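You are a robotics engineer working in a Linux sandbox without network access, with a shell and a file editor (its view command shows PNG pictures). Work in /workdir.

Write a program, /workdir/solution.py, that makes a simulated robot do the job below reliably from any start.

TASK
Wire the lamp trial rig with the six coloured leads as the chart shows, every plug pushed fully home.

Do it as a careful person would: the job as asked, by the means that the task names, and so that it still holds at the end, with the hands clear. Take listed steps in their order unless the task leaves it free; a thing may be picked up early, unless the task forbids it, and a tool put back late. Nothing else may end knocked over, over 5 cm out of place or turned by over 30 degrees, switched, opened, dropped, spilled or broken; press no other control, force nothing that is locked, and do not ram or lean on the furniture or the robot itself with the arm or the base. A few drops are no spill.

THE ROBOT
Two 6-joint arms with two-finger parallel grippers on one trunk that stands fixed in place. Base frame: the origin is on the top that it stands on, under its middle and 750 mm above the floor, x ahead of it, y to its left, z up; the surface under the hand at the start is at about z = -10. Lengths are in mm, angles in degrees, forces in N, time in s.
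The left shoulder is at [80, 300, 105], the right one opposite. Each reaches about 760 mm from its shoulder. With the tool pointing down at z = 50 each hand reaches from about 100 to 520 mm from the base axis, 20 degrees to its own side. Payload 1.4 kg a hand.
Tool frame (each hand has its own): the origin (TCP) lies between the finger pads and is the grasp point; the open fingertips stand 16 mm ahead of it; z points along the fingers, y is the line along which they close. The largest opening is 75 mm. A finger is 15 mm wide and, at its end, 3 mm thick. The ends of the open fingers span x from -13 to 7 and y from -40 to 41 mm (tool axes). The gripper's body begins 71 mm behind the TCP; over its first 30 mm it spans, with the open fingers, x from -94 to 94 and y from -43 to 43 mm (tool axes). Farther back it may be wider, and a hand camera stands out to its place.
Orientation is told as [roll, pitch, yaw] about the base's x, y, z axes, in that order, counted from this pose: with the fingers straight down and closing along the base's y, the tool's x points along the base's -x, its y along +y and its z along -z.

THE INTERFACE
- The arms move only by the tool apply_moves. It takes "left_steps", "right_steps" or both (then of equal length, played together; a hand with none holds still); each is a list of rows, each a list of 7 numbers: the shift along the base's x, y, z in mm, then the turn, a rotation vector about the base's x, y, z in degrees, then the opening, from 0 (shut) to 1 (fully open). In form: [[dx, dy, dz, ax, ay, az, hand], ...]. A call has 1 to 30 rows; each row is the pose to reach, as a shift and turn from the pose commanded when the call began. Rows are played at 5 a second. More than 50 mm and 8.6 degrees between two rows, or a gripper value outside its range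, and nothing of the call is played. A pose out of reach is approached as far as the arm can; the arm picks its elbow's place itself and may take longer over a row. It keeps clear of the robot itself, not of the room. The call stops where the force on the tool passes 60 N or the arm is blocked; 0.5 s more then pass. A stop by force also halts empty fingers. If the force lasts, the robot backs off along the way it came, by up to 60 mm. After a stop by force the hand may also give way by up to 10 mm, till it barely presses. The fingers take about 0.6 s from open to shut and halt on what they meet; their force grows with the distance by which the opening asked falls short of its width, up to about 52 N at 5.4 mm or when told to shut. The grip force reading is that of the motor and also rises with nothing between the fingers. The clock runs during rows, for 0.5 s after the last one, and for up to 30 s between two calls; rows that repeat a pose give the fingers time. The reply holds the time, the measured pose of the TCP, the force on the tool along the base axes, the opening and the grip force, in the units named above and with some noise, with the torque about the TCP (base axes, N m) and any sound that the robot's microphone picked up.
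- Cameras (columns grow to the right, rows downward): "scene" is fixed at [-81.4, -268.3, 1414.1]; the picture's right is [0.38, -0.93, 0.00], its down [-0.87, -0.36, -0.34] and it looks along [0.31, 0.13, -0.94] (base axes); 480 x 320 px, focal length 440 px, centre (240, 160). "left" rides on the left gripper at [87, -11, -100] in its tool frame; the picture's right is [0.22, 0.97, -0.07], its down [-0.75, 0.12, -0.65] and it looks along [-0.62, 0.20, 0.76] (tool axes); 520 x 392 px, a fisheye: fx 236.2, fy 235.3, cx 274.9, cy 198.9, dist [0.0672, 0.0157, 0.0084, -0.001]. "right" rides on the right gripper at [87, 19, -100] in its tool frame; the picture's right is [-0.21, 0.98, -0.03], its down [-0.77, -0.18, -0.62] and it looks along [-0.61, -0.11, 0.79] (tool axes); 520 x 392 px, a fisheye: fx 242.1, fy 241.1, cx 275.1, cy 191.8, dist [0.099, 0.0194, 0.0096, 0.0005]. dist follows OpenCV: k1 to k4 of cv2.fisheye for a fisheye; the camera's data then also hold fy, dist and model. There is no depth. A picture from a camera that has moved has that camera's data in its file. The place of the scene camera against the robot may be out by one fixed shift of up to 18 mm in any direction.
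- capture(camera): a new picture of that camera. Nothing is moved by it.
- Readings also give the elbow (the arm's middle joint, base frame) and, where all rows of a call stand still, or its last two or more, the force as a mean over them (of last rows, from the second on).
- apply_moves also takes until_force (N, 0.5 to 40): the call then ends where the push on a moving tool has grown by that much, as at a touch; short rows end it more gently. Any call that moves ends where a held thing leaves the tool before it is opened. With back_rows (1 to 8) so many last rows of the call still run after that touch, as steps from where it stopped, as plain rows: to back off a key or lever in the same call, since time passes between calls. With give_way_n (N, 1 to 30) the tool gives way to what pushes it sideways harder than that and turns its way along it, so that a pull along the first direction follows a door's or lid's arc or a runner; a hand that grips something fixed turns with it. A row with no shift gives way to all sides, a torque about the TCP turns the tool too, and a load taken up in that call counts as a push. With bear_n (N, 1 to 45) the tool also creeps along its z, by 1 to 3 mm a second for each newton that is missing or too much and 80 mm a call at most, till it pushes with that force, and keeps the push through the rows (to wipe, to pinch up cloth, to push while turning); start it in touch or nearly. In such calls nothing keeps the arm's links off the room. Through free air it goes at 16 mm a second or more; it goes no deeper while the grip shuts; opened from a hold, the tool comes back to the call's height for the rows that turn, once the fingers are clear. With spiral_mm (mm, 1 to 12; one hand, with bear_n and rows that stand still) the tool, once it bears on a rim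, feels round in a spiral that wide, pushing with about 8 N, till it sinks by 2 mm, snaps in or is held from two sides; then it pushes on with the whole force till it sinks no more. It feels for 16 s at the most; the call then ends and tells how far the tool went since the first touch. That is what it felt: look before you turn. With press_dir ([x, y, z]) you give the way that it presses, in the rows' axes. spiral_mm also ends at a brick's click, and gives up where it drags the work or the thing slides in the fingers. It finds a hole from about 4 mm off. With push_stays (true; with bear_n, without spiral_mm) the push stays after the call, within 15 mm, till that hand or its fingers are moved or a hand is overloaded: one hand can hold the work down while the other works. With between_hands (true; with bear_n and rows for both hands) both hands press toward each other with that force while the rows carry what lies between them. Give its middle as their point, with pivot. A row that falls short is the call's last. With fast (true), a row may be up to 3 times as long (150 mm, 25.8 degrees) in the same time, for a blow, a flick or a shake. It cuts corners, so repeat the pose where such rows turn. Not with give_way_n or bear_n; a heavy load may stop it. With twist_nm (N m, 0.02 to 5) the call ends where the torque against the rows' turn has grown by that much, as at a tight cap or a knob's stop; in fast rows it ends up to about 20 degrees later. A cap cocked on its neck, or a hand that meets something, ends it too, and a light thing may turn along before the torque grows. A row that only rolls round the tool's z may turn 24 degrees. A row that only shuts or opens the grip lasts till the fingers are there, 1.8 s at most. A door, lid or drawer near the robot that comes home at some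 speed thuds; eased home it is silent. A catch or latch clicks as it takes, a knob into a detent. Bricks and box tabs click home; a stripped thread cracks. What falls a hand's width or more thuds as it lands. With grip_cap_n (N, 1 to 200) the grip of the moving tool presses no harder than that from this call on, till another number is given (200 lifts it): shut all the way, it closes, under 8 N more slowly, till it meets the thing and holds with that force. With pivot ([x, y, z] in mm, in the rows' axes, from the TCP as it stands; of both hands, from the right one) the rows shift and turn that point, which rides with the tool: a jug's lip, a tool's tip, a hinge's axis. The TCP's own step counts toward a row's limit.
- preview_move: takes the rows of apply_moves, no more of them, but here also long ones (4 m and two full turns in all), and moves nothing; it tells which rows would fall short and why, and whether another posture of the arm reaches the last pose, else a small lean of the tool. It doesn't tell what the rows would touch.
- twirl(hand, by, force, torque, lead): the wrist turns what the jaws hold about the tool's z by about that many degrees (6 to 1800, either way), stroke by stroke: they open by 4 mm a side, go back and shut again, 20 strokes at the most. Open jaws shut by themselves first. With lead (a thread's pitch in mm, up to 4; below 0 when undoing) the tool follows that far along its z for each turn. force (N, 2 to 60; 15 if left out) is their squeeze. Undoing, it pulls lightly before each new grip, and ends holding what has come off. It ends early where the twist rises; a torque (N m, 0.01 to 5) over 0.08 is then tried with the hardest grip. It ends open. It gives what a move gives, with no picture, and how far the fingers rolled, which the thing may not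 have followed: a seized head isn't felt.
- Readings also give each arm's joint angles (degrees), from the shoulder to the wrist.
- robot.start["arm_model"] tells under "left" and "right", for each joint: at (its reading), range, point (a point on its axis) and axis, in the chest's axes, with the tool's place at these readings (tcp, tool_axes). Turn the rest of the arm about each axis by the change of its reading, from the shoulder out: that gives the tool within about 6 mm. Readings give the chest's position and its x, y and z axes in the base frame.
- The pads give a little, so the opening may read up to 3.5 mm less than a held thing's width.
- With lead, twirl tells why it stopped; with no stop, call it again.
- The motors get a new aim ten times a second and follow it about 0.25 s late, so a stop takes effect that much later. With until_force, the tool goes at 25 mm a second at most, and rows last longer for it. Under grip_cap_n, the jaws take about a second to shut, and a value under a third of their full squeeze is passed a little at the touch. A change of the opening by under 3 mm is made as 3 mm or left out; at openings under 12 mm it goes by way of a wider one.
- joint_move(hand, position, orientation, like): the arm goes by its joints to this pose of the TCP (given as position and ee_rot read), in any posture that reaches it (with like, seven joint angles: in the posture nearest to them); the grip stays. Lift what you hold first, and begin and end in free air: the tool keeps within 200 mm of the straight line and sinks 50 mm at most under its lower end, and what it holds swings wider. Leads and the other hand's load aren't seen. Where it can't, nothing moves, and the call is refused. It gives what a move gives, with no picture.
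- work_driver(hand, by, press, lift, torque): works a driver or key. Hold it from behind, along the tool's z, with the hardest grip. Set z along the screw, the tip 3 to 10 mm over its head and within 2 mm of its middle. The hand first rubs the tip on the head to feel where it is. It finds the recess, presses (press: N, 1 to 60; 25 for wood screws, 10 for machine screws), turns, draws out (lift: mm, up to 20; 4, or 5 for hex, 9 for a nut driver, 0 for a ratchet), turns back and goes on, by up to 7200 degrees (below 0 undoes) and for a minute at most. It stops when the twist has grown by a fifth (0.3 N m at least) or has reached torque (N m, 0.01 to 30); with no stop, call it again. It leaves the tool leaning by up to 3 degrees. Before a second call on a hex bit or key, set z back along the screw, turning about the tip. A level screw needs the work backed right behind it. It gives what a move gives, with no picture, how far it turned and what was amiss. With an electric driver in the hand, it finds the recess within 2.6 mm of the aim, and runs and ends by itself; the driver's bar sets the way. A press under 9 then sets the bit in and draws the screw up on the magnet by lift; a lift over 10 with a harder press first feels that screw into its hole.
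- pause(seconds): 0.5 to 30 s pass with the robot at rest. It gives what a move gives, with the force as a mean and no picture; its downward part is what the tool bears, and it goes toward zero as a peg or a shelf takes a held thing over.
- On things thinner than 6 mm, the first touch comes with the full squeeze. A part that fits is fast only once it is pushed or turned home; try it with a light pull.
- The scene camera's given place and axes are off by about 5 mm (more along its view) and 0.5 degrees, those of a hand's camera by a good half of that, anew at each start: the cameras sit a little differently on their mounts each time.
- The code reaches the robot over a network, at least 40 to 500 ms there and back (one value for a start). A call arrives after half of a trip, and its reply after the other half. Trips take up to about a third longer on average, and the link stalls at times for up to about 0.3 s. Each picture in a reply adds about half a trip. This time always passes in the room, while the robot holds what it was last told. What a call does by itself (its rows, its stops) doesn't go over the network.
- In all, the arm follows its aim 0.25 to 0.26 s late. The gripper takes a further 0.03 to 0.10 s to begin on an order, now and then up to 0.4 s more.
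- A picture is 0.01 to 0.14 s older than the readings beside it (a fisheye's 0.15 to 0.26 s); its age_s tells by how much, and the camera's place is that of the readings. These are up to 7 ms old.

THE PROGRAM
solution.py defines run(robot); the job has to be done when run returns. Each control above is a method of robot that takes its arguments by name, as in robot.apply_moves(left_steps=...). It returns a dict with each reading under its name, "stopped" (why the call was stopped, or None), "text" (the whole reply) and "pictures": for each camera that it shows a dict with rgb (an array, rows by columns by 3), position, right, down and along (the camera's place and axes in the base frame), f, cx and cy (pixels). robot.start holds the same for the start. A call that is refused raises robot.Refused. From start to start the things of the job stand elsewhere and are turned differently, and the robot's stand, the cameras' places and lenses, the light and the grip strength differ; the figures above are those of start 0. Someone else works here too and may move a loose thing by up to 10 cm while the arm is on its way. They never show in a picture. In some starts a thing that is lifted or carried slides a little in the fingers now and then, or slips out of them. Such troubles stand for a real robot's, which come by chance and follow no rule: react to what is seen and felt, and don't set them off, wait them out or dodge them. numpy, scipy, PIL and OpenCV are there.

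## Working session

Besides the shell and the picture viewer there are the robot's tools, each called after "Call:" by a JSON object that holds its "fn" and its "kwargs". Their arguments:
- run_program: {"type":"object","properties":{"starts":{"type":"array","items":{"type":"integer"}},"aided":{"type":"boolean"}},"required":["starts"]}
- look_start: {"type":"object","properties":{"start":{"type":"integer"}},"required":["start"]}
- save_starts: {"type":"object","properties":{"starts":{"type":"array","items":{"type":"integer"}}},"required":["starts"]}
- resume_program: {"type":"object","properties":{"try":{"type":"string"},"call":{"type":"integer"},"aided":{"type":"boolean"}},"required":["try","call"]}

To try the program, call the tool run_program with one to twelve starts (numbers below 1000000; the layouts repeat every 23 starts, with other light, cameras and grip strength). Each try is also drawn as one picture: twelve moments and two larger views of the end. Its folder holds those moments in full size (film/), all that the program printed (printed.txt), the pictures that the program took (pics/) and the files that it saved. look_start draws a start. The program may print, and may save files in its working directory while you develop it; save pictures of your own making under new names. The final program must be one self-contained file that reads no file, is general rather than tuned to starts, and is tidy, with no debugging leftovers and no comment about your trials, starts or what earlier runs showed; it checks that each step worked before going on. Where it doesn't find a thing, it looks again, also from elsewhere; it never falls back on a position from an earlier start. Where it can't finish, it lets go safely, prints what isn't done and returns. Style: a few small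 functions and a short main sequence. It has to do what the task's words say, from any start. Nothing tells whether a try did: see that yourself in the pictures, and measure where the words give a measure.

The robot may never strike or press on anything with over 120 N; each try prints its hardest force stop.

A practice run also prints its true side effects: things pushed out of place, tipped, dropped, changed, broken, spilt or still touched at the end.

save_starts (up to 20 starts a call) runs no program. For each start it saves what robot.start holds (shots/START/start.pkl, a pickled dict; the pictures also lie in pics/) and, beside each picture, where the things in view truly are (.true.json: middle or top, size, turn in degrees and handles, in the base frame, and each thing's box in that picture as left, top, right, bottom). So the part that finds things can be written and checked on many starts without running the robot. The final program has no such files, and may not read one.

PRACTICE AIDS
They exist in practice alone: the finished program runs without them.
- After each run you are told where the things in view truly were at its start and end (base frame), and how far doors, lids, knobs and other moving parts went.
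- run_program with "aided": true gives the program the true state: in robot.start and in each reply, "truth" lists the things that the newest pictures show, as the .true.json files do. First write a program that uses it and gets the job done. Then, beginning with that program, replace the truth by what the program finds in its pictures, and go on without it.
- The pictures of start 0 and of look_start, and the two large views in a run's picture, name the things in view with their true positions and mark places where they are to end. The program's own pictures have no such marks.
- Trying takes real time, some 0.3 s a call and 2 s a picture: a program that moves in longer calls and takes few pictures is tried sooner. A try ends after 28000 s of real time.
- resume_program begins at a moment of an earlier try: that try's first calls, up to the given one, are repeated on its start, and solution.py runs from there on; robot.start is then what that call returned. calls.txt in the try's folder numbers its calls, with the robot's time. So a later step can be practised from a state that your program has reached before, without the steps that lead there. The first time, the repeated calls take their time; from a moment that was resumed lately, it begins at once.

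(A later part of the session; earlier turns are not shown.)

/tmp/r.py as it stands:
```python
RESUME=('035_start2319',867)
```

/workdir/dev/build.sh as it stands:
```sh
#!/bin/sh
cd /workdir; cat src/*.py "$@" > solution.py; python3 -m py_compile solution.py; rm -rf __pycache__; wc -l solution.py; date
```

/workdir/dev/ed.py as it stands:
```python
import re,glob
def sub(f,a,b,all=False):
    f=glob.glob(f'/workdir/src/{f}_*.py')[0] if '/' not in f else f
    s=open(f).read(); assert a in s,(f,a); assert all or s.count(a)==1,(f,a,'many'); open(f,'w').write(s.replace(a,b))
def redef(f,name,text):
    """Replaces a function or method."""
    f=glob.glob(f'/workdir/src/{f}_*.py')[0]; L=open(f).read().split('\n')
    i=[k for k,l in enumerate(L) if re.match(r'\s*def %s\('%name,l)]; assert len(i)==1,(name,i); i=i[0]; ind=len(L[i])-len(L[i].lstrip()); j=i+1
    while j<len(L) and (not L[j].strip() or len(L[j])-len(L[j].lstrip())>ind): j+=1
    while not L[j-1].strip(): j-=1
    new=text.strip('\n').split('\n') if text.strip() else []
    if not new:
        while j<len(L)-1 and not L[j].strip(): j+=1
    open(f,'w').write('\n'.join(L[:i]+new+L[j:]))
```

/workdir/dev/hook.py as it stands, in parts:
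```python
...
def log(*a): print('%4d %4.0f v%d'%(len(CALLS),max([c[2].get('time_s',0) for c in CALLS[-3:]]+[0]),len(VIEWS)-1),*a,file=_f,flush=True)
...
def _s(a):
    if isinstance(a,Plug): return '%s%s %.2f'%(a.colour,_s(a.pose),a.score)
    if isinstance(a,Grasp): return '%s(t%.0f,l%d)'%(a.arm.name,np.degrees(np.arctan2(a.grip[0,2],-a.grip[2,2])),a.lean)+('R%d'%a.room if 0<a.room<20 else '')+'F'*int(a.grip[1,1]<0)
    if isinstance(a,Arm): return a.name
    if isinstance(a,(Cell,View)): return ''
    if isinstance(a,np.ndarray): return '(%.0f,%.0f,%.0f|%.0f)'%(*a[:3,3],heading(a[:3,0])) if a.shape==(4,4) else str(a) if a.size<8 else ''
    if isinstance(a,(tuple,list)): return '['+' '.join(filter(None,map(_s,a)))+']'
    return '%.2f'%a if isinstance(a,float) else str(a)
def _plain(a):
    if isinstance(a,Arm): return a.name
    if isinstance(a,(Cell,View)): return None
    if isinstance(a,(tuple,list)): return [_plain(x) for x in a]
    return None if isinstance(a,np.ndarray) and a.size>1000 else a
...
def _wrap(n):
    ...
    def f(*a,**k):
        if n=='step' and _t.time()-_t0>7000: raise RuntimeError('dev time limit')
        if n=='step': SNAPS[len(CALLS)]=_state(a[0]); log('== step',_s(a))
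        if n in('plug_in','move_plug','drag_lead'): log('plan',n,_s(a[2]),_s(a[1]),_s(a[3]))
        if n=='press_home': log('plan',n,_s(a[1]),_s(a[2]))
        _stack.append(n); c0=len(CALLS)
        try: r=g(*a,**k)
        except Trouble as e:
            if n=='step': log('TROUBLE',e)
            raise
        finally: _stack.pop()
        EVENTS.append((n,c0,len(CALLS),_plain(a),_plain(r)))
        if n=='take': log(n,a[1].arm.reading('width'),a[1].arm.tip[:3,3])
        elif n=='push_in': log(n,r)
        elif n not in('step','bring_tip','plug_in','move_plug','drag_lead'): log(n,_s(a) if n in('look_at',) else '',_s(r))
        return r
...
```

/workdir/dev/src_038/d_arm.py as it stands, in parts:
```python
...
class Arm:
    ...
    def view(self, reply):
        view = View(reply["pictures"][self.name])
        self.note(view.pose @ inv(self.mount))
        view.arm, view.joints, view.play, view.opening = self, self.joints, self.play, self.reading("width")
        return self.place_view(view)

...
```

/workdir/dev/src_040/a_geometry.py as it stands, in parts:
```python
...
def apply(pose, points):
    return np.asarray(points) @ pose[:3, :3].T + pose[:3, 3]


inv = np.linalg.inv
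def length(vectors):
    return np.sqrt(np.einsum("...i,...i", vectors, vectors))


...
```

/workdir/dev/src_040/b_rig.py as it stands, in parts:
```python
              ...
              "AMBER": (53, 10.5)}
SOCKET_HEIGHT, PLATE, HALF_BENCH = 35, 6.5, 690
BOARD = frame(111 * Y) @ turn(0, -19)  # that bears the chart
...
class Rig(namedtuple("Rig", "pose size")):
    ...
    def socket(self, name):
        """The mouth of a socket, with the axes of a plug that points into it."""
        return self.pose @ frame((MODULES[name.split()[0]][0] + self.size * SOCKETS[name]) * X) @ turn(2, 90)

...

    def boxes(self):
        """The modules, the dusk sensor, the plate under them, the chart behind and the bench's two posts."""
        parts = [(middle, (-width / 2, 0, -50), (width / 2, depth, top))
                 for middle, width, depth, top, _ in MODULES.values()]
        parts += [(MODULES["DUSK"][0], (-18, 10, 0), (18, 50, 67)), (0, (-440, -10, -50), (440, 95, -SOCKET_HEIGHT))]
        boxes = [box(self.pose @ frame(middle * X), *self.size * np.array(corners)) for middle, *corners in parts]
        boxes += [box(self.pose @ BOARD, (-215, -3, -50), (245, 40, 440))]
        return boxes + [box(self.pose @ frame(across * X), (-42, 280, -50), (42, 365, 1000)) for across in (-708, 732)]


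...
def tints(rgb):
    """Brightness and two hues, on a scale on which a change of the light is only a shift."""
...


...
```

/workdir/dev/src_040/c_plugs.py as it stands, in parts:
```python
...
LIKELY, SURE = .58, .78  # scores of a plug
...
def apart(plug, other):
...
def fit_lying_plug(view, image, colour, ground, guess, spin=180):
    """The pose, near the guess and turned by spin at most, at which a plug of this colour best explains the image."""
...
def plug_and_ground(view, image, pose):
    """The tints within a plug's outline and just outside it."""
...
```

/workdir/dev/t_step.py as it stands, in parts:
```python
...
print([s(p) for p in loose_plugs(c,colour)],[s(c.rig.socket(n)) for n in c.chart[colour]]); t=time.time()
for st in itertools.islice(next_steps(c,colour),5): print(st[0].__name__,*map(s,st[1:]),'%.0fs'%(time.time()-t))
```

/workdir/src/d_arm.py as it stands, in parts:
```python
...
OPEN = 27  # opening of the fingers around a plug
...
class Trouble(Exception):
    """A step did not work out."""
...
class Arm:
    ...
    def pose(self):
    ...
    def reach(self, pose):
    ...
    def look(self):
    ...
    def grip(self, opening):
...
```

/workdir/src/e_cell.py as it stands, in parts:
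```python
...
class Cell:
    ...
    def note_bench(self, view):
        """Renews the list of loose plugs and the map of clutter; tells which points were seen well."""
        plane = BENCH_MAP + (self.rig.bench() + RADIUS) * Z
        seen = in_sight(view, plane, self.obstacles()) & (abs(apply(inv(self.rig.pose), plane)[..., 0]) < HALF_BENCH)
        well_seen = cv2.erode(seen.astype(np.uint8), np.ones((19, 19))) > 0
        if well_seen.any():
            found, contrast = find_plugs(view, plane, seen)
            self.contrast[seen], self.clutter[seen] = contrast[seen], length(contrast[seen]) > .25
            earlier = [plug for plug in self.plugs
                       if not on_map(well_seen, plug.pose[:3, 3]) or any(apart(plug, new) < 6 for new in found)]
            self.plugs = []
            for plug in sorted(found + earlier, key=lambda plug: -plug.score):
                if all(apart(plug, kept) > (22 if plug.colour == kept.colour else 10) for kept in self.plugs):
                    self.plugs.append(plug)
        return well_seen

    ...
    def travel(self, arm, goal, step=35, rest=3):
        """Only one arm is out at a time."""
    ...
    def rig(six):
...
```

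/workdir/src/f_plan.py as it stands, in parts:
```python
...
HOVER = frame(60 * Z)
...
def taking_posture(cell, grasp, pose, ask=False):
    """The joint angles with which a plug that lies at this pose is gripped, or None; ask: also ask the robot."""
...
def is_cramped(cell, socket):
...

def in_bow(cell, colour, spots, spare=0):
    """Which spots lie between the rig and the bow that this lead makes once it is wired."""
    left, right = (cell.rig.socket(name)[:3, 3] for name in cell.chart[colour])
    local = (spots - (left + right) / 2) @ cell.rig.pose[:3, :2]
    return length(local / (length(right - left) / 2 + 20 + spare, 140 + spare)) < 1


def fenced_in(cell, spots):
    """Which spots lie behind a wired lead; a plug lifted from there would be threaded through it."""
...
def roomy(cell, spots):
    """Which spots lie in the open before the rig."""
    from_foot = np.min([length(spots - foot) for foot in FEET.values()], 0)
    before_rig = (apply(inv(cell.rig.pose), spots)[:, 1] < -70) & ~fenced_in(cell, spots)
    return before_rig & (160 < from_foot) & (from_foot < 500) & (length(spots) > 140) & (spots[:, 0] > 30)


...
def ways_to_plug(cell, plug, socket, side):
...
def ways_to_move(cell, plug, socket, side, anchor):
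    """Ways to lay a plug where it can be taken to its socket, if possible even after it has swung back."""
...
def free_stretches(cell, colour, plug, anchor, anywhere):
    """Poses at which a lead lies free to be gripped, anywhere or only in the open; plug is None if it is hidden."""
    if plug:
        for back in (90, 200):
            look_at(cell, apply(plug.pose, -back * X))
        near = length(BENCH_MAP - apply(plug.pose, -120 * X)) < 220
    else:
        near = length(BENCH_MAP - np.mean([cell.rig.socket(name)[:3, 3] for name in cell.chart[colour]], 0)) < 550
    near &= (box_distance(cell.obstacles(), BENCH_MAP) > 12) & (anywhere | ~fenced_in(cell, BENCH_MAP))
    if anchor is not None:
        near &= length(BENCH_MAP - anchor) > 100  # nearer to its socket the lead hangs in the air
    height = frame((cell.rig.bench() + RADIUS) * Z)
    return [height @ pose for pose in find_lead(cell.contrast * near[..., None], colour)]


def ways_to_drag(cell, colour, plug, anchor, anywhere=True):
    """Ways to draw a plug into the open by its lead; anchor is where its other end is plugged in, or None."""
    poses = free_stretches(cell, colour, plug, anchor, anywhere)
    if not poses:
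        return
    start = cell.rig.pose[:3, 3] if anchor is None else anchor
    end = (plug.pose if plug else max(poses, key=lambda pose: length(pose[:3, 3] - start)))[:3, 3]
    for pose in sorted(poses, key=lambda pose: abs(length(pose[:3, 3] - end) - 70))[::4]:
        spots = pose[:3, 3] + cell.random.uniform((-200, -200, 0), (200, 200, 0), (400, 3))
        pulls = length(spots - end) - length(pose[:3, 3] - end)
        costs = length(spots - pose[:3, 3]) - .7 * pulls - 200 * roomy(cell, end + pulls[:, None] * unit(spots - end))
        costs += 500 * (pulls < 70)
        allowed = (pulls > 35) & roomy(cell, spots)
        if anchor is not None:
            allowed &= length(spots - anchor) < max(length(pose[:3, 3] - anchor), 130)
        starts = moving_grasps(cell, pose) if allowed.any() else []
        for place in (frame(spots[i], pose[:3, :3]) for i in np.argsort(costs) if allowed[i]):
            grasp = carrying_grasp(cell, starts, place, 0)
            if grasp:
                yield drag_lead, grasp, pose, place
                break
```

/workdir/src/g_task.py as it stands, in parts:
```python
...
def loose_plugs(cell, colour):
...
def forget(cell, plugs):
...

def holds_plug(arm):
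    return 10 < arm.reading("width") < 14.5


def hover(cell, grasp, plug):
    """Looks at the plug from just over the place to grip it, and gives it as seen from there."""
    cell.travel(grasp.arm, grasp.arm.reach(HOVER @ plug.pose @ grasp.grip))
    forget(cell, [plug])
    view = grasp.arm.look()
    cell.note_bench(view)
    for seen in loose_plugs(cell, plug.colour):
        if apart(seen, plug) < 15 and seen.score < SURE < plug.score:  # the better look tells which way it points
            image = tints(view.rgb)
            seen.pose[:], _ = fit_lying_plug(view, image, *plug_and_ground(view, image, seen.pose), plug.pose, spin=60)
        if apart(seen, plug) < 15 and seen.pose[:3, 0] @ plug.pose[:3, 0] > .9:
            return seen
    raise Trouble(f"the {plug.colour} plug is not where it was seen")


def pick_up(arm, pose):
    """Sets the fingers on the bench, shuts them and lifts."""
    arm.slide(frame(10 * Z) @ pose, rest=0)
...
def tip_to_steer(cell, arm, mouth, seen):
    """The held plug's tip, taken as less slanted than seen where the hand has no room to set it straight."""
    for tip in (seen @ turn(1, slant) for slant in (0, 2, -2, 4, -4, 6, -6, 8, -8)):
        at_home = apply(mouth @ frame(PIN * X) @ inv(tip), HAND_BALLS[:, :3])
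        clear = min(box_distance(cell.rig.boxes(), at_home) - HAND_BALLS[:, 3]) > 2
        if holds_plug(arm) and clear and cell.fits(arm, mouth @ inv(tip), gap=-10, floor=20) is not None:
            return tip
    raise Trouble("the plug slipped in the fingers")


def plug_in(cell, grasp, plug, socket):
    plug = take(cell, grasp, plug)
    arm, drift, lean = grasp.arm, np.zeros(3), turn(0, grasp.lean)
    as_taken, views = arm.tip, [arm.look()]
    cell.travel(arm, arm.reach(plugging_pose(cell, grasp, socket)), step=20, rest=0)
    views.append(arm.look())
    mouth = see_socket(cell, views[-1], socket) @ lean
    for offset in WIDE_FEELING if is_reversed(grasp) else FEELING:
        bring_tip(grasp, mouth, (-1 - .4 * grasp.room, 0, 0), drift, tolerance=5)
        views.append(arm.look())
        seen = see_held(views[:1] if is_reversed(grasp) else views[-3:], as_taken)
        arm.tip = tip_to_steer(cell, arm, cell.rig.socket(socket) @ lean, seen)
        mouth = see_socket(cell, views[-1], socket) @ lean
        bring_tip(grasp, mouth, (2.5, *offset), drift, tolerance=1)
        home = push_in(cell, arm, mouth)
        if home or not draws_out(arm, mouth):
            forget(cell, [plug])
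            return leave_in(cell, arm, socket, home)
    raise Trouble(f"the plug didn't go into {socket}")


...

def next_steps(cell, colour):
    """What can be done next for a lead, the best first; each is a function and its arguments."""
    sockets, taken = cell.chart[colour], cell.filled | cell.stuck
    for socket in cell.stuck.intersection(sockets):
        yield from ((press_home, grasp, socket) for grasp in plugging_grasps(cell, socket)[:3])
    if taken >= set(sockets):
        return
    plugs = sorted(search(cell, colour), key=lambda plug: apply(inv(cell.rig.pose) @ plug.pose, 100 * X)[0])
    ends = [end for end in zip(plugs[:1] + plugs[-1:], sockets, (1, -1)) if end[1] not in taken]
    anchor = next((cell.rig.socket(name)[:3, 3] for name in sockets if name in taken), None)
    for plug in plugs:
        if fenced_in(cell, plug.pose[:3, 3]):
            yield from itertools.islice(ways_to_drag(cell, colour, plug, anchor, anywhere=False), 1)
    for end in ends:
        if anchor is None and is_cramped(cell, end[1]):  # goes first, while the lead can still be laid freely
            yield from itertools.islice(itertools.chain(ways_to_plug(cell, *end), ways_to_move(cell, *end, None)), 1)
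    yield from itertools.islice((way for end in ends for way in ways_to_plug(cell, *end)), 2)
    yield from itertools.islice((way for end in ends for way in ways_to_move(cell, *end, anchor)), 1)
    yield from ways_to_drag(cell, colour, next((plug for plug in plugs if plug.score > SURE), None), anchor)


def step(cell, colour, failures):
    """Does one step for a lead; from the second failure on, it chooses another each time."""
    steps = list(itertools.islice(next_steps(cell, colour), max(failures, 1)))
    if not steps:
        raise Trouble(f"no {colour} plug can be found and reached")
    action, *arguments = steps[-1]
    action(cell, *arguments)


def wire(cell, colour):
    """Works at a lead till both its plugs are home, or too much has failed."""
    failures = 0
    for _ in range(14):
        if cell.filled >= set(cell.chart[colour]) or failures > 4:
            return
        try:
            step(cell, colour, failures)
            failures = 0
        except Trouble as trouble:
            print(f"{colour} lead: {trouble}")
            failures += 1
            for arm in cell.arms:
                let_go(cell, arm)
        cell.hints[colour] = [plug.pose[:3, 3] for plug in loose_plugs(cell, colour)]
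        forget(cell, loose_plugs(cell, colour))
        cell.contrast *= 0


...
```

View /workdir/v/a.png

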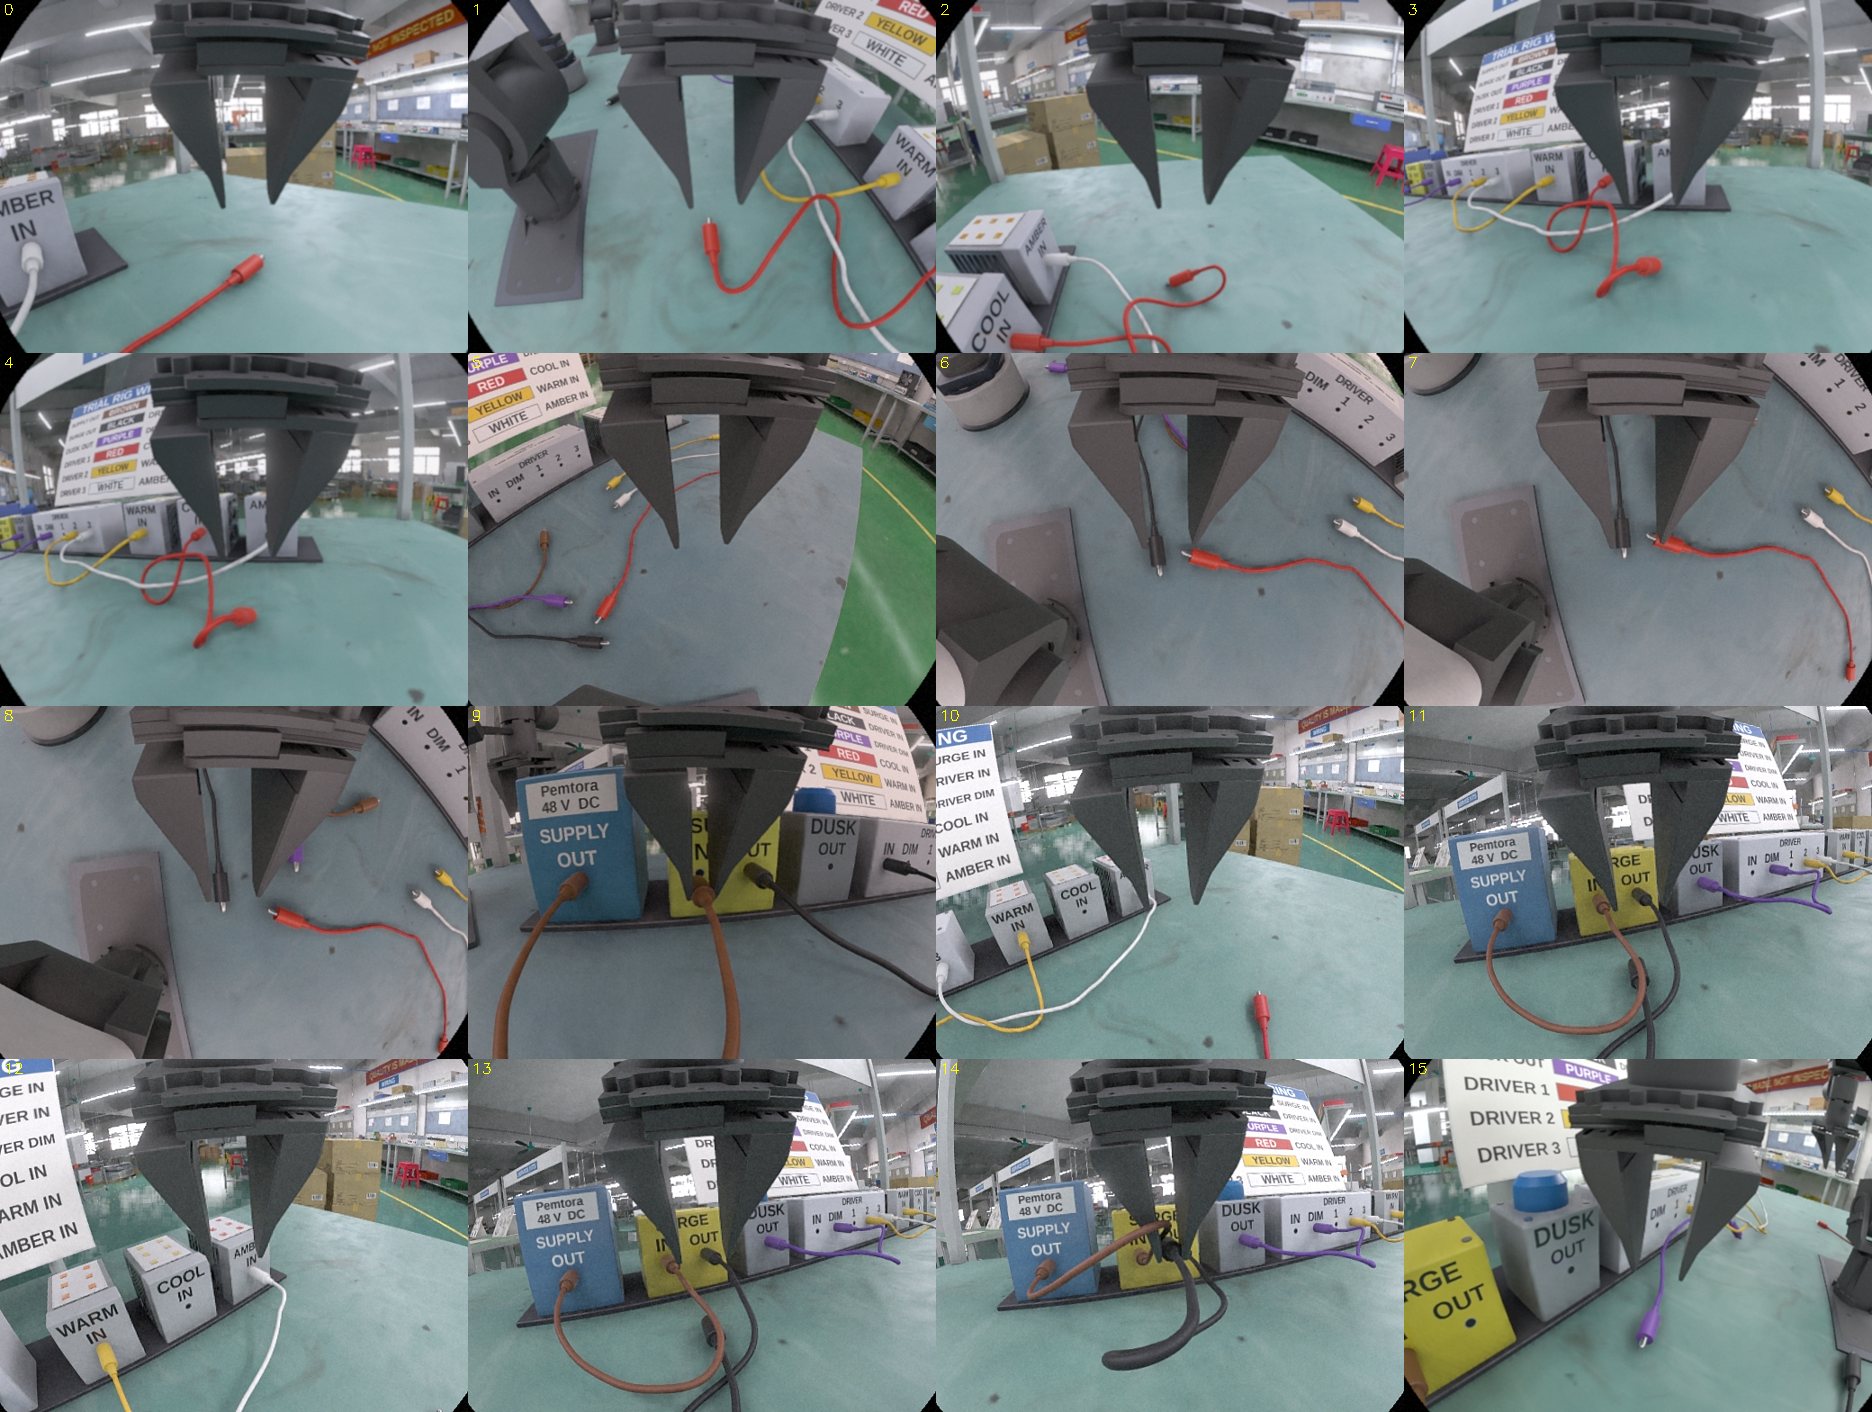

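```bash
cd /workdir && [ -d dev/src_041 ] || cp -r src dev/src_041; cat > /tmp/e.py <<'E'
import sys; sys.path.insert(0,'dev')
from ed import *
sub('b','SOCKET_HEIGHT, PLATE, HALF_BENCH = 35, 6.5, 690','SOCKET_HEIGHT, PLATE = 35, 6.5')
sub('b','''    def boxes(self):
        """The modules,''','''    def on_bench(self, points, inside=0):
        return np.all(abs(apply(inv(self.pose), points)[..., :2] - (0, -130)) < np.subtract((690, 330), inside), -1)

    def boxes(self):
        """The modules,''')
sub('e','''& (abs(apply(inv(self.rig.pose), plane)[..., 0]) < HALF_BENCH)''','''& self.rig.on_bench(plane)''')
sub('f','''[:, 1] < -70) & ~fenced_in(cell, spots)''','''[:, 1] < -70) & cell.rig.on_bench(spots, 50) & ~fenced_in(cell, spots)''')
sub('f','''            allowed &= length(spots - anchor) < max(length(pose[:3, 3] - anchor), 130)
''','''            at_plug = plug and length(pose[:3, 3] - apply(plug.pose, -60 * X)) < 40
            allowed &= length(spots - anchor) < max(length(pose[:3, 3] - anchor), 130, span if at_plug else 0)
''')
sub('f','''    start = cell.rig.pose[:3, 3] if anchor is None else anchor
''','''    start, span = cell.rig.pose[:3, 3] if anchor is None else anchor, length(np.subtract(*mouths(cell, colour)))
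''')
sub('f','''def in_bow(cell, colour, spots, spare=0):''','''def mouths(cell, colour):
    return [cell.rig.socket(name)[:3, 3] for name in cell.chart[colour]]


def in_bow(cell, colour, spots, spare=0):''')
sub('f','''    left, right = (cell.rig.socket(name)[:3, 3] for name in cell.chart[colour])
''','''    left, right = mouths(cell, colour)
''')
sub('f','np.mean([cell.rig.socket(name)[:3, 3] for name in cell.chart[colour]], 0)','np.mean(mouths(cell, colour), 0)')
redef('g','hover','''def hover(cell, grasp, plug):
    """Looks at the plug from just over the place to grip it, and gives it as seen from there."""
    arm = grasp.arm
    cell.travel(arm, arm.reach(HOVER @ plug.pose @ grasp.grip))
    forget(cell, [plug])
    arm.grip(OPEN + 12)  # so that the fingers don't hide it
    view, arm.opening = arm.look(), OPEN
    cell.note_bench(view)
    for seen in loose_plugs(cell, plug.colour):
        if apart(seen, plug) < 15 and seen.score < SURE < plug.score:  # the better look tells which way it points
            image = tints(view.rgb)
            seen.pose[:], _ = fit_lying_plug(view, image, *plug_and_ground(view, image, seen.pose), plug.pose, spin=60)
        in_reach = apart(seen, plug) < (15 if taking_posture(cell, grasp, seen.pose) is None else 25)
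        if in_reach and seen.pose[:3, 0] @ plug.pose[:3, 0] > .9:
            return seen
    raise Trouble(f"the {plug.colour} plug is not where it was seen")
''')
sub('g','''def holds_plug(arm):''','''class Askew(Trouble):
    """The plug was badly held, as when it is taken from on top of a lead."""


def holds_plug(arm):''')
sub('g','raise Trouble("the plug slipped in the fingers")','raise Askew("the plug slipped in the fingers")')
sub('g','''raise Trouble(f"the plug didn't go into {socket}")''','''raise Askew(f"the plug didn't go into {socket}")''')
sub('g','def next_steps(cell, colour):','def next_steps(cell, colour, move_first):')
sub('g','''    for end in ends:
        if anchor is None and is_cramped(cell, end[1]):  # goes first, while the lead can still be laid freely
            yield from itertools.islice(itertools.chain(ways_to_plug(cell, *end), ways_to_move(cell, *end, None)), 1)
    yield from itertools.islice((way for end in ends for way in ways_to_plug(cell, *end)), 2)
    yield from itertools.islice((way for end in ends for way in ways_to_move(cell, *end, anchor)), 1)
''','''    moves = (way for end in ends for way in ways_to_move(cell, *end, anchor))
    yield from itertools.islice(moves, move_first)
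    for end in ends:
        if anchor is None and is_cramped(cell, end[1]):  # goes first, while the lead can still be laid freely
            yield from itertools.islice(itertools.chain(ways_to_plug(cell, *end), ways_to_move(cell, *end, None)), 1)
    yield from itertools.islice((way for end in ends for way in ways_to_plug(cell, *end)), 2)
    yield from itertools.islice(moves, 1)
''')
redef('g','step','''def step(cell, colour, troubles):
    """Does one step for a lead; from the second trouble in a row on, it chooses another each time."""
    move_first = any(isinstance(trouble, Askew) for trouble in troubles)
    steps = list(itertools.islice(next_steps(cell, colour, move_first), max(len(troubles), 1)))
    if not steps:
        raise Trouble(f"no {colour} plug can be found and reached")
    action, *arguments = steps[-1]
    action(cell, *arguments)
''')
sub('g','''    failures = 0
    for _ in range(14):
        if cell.filled >= set(cell.chart[colour]) or failures > 4:''','''    troubles = []
    for _ in range(14):
        if cell.filled >= set(cell.chart[colour]) or len(troubles) > 4:''')
sub('g','''            step(cell, colour, failures)
            failures = 0
''','''            step(cell, colour, troubles)
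            troubles.clear()
''')
sub('g','''            failures += 1
''','''            troubles.append(trouble)
''')
sub('dev/hook.py',"log('== step',_s(a))","log('== step',_s([a[1],len(a[2])]))")
sub('dev/t_step.py',"next_steps(c,colour)","next_steps(c,colour,len(sys.argv)>4)")
E
python3 /tmp/e.py; diff -r src dev/src_041 | grep -c '^<'; awk 'length>120{print FILENAME": "FNR}' src/*; python3 dev/t_step.py 041_start5034 1356 white;  python3 dev/t_step.py 041_start5034 478 brown 1
```

```text
40
['(648,-365|-9)'] ['(494,-177|46)f', '(704,-382|46)']
drag_lead right(t20) (580,-360|0) (478,-355|0) 1s
drag_lead right(t35) (584,-356|0) (489,-384|0) 1s
drag_lead right(t35) (590,-360|0) (495,-373|0) 1s
drag_lead right(t20) (560,-362|15) (465,-327|15) 1s
drag_lead right(t35) (602,-358|0) (498,-343|0) 1s
['(165,32|49)', '(68,140|88)'] ['(168,142|46)', '(232,80|46)']
move_plug left(t20) (165,32|49) (131,57|125) 0s
plug_in right(t36) (165,32|49) SURGE IN 0s
plug_in right(t40) (165,32|49) SURGE IN 0s
move_plug left(t20) (165,32|49) (143,41|109) 0s
drag_lead left(t-0) (96,22|135) (42,135|135) 1s
```

```bash
cd /workdir && echo "RESUME=('041_start5034',371)" > /tmp/r.py; dev/build.sh /tmp/r.py dev/hook.py; python3 -c "import ast;ast.parse(open('solution.py').read())"
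```

```text
1662 solution.py
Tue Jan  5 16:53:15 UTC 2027
```

Call:
{"fn": "resume_program", "kwargs": {"try": "041_start5034", "call": 371}}

```text
start 5034: the program crashed; ended at 1103 s after 603 calls; force stops 0; side effects: none; picture: runs/042_start5034/film.png
truly, at the start (base frame, mm): brown rig lead middle [228.0, -95.0, -2.0]; brown lead plug middle [193.0, 41.0, 2.0], turned 9.0 degrees; brown lead plug middle [323.0, -164.0, 2.0], turned 105.0 degrees; black rig lead middle [138.0, -236.0, -2.0]; black lead plug middle [102.0, -84.0, 2.0], turned 17.0 degrees; black lead plug middle [173.0, -388.0, 2.0], turned -176.0 degrees; purple rig lead middle [195.0, -65.0, 0.0]; purple lead plug middle [97.0, 30.0, 2.0], turned -118.0 degrees; purple lead plug middle [227.0, -201.0, 2.0], turned -17.0 degrees; red rig lead middle [380.0, -359.0, -2.0]; red lead plug middle [210.0, -264.0, 2.0], turned 61.0 degrees; red lead plug middle [470.0, -526.0, 2.0], turned -178.0 degrees; yellow rig lead middle [560.0, -356.0, -2.0]; yellow lead plug middle [448.0, -254.0, 2.0], turned -127.0 degrees; yellow lead plug middle [627.0, -493.0, 2.0], turned 15.0 degrees; white rig lead middle [514.0, -427.0, -2.0]
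truly, at the end (base frame, mm): brown rig lead middle [142.0, 73.0, 36.0]; brown lead plug middle [176.0, 132.0, 38.0], turned -73.0 degrees; brown lead plug middle [239.0, 68.0, 38.0], turned -46.0 degrees; black rig lead middle [272.0, -75.0, 24.0]; black lead plug middle [267.0, 38.0, 38.0], turned -59.0 degrees; black lead plug middle [377.0, -74.0, 38.0], turned -49.0 degrees; purple rig lead middle [314.0, -117.0, 27.0]; purple lead plug middle [321.0, -17.0, 38.0], turned -40.0 degrees; purple lead plug middle [405.0, -103.0, 38.0], turned -84.0 degrees; red rig lead middle [482.0, -296.0, 24.0]; red lead plug middle [438.0, -136.0, 38.0], turned -46.0 degrees; red lead plug middle [635.0, -338.0, 38.0], turned 135.0 degrees; yellow rig lead middle [468.0, -276.0, 22.0]; yellow lead plug middle [466.0, -166.0, 37.0], turned 132.0 degrees; yellow lead plug middle [571.0, -272.0, 38.0], turned -62.0 degrees; white rig lead middle [543.0, -351.0, 25.0]
purple lead: the purple plug is not where it was seen
white lead: the white plug is not where it was seen
Traceback (most recent call last):
  File "solution.py", line 1661, in run
    _pk.dump(dict(numbers=[*c.rig.pose[:3,3],heading(c.rig.pose[:,1]),c.rig.size],errors=[a.errors for a in c.arms],calls=CALLS,start=robot.start,snaps=SNAPS,events=EVENTS,
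    ~~~~~~~~^^^^^^^^^^^^^^^^^^^^^^^^^^^^^^^^^^^^^^^^^^^^^^^^^^^^^^^^^^^^^^^^^^^^^^^^^^^^^^^^^^^^^^^^^^^^^^^^^^^^^^^^^^^^^^^^^^^^^^^^^^^^^^^^^^^^^^^^^^^^^^^^^^^^^^^^^^^^^^^^
_pickle.PicklingError: Can't pickle <class '<run_path>.Trouble'>: import of module '<run_path>' failed
```

```bash
cd /workdir && python3 - <<'E'
import sys; sys.path.insert(0,'dev')
from ed import *
sub('dev/hook.py',"    if isinstance(a,(Cell,View)): return None\n","    if isinstance(a,(Cell,View,Exception)): return None\n")
E
python3 dev/sm.py 042_start5034 | cut -c1-200; dev/build.sh dev/hook.py; python3 -c "
for l in (20,1,19,8): print(l,[s for s in range(6000,6120) if s%23==l])"
```

```text
371 v-1 pur (79,34|147) 0.91 r(t36) DUSK OUT !purple plug is not where it was seen
382 v0 pur.x7 move(185,-22|-64) 0.93 r(t-0)F (99,-113|141) h8:.96 w12.6 lay
454 v8 pur. (374,-129|-2) 0.99 r(t36) DRIVER DIM h10:.94 w12.6tttpp IN
487 v13 pur.~~~ move(134,-138|-168) 0.98 l(t-0)F (165,-68|127) h15:.95 w12.6 lay
532 v15 pur. move(155,-62|165) 0.93 l(t-0)F (202,-5|93) h17:.95 w12.6 lay
567 v17 pur. (193,-3|136) 0.96 r(t36) DUSK OUT h19:.78 w12.6tttpp IN
599 v22 bro (165,29|45) 1.00 r(t36) SURGE IN h23:.94 w12.4tttpp IN
622 v26 yel move(439,-247|148) 0.98 r(t-0)F (338,-227|77) h27:.94 w12.6 lay
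652 v27 yel.. (317,-228|105) 0.97 r(t36) DRIVER 2 h29:.96 w12.4tttpp IN
686 v32 yel. (536,-417|-34) 0.99 r(t36) WARM IN h34:.94 w12.8ttpp IN
712 v37 whi move(385,-267|152) 0.96 r(t-0)F (397,-217|82) !white plug is not where it was seen
733 v38 whi... move(344,-241|174) 0.88 r(t-0)F (291,-195|95) h42:.92 w12.4 lay
775 v42 whi... (601,-406|-17) 0.87 r(t40,l-40) AMBER IN h45:.89 w12.6ttttpp IN
809 v48 whi. move(360,-267|132) 0.92 r(t-0)F (398,-200|83) h50:.92 w12.4 lay
840 v50 whi. (396,-208|111) 0.93 r(t36) DRIVER 3 h52:.94 w12.4tttpp IN
869 v55 red (466,-517|-87) 1.00 r(t36,l-20) COOL IN h56:.98 w12.2ttttpp IN
899 v59 red. move(253,-290|147) 0.98 r(t20)F (309,-244|67) h61:.99 w12.4 lay
929 v61 red. (308,-245|109) 0.99 r(t36) DRIVER 1 h63:.96 w12.4tttpp IN check_sockets end [] real 1330
1661 solution.py
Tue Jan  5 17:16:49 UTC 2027
20 [6000, 6023, 6046, 6069, 6092, 6115]
1 [6004, 6027, 6050, 6073, 6096, 6119]
19 [6022, 6045, 6068, 6091, 6114]
8 [6011, 6034, 6057, 6080, 6103]
```

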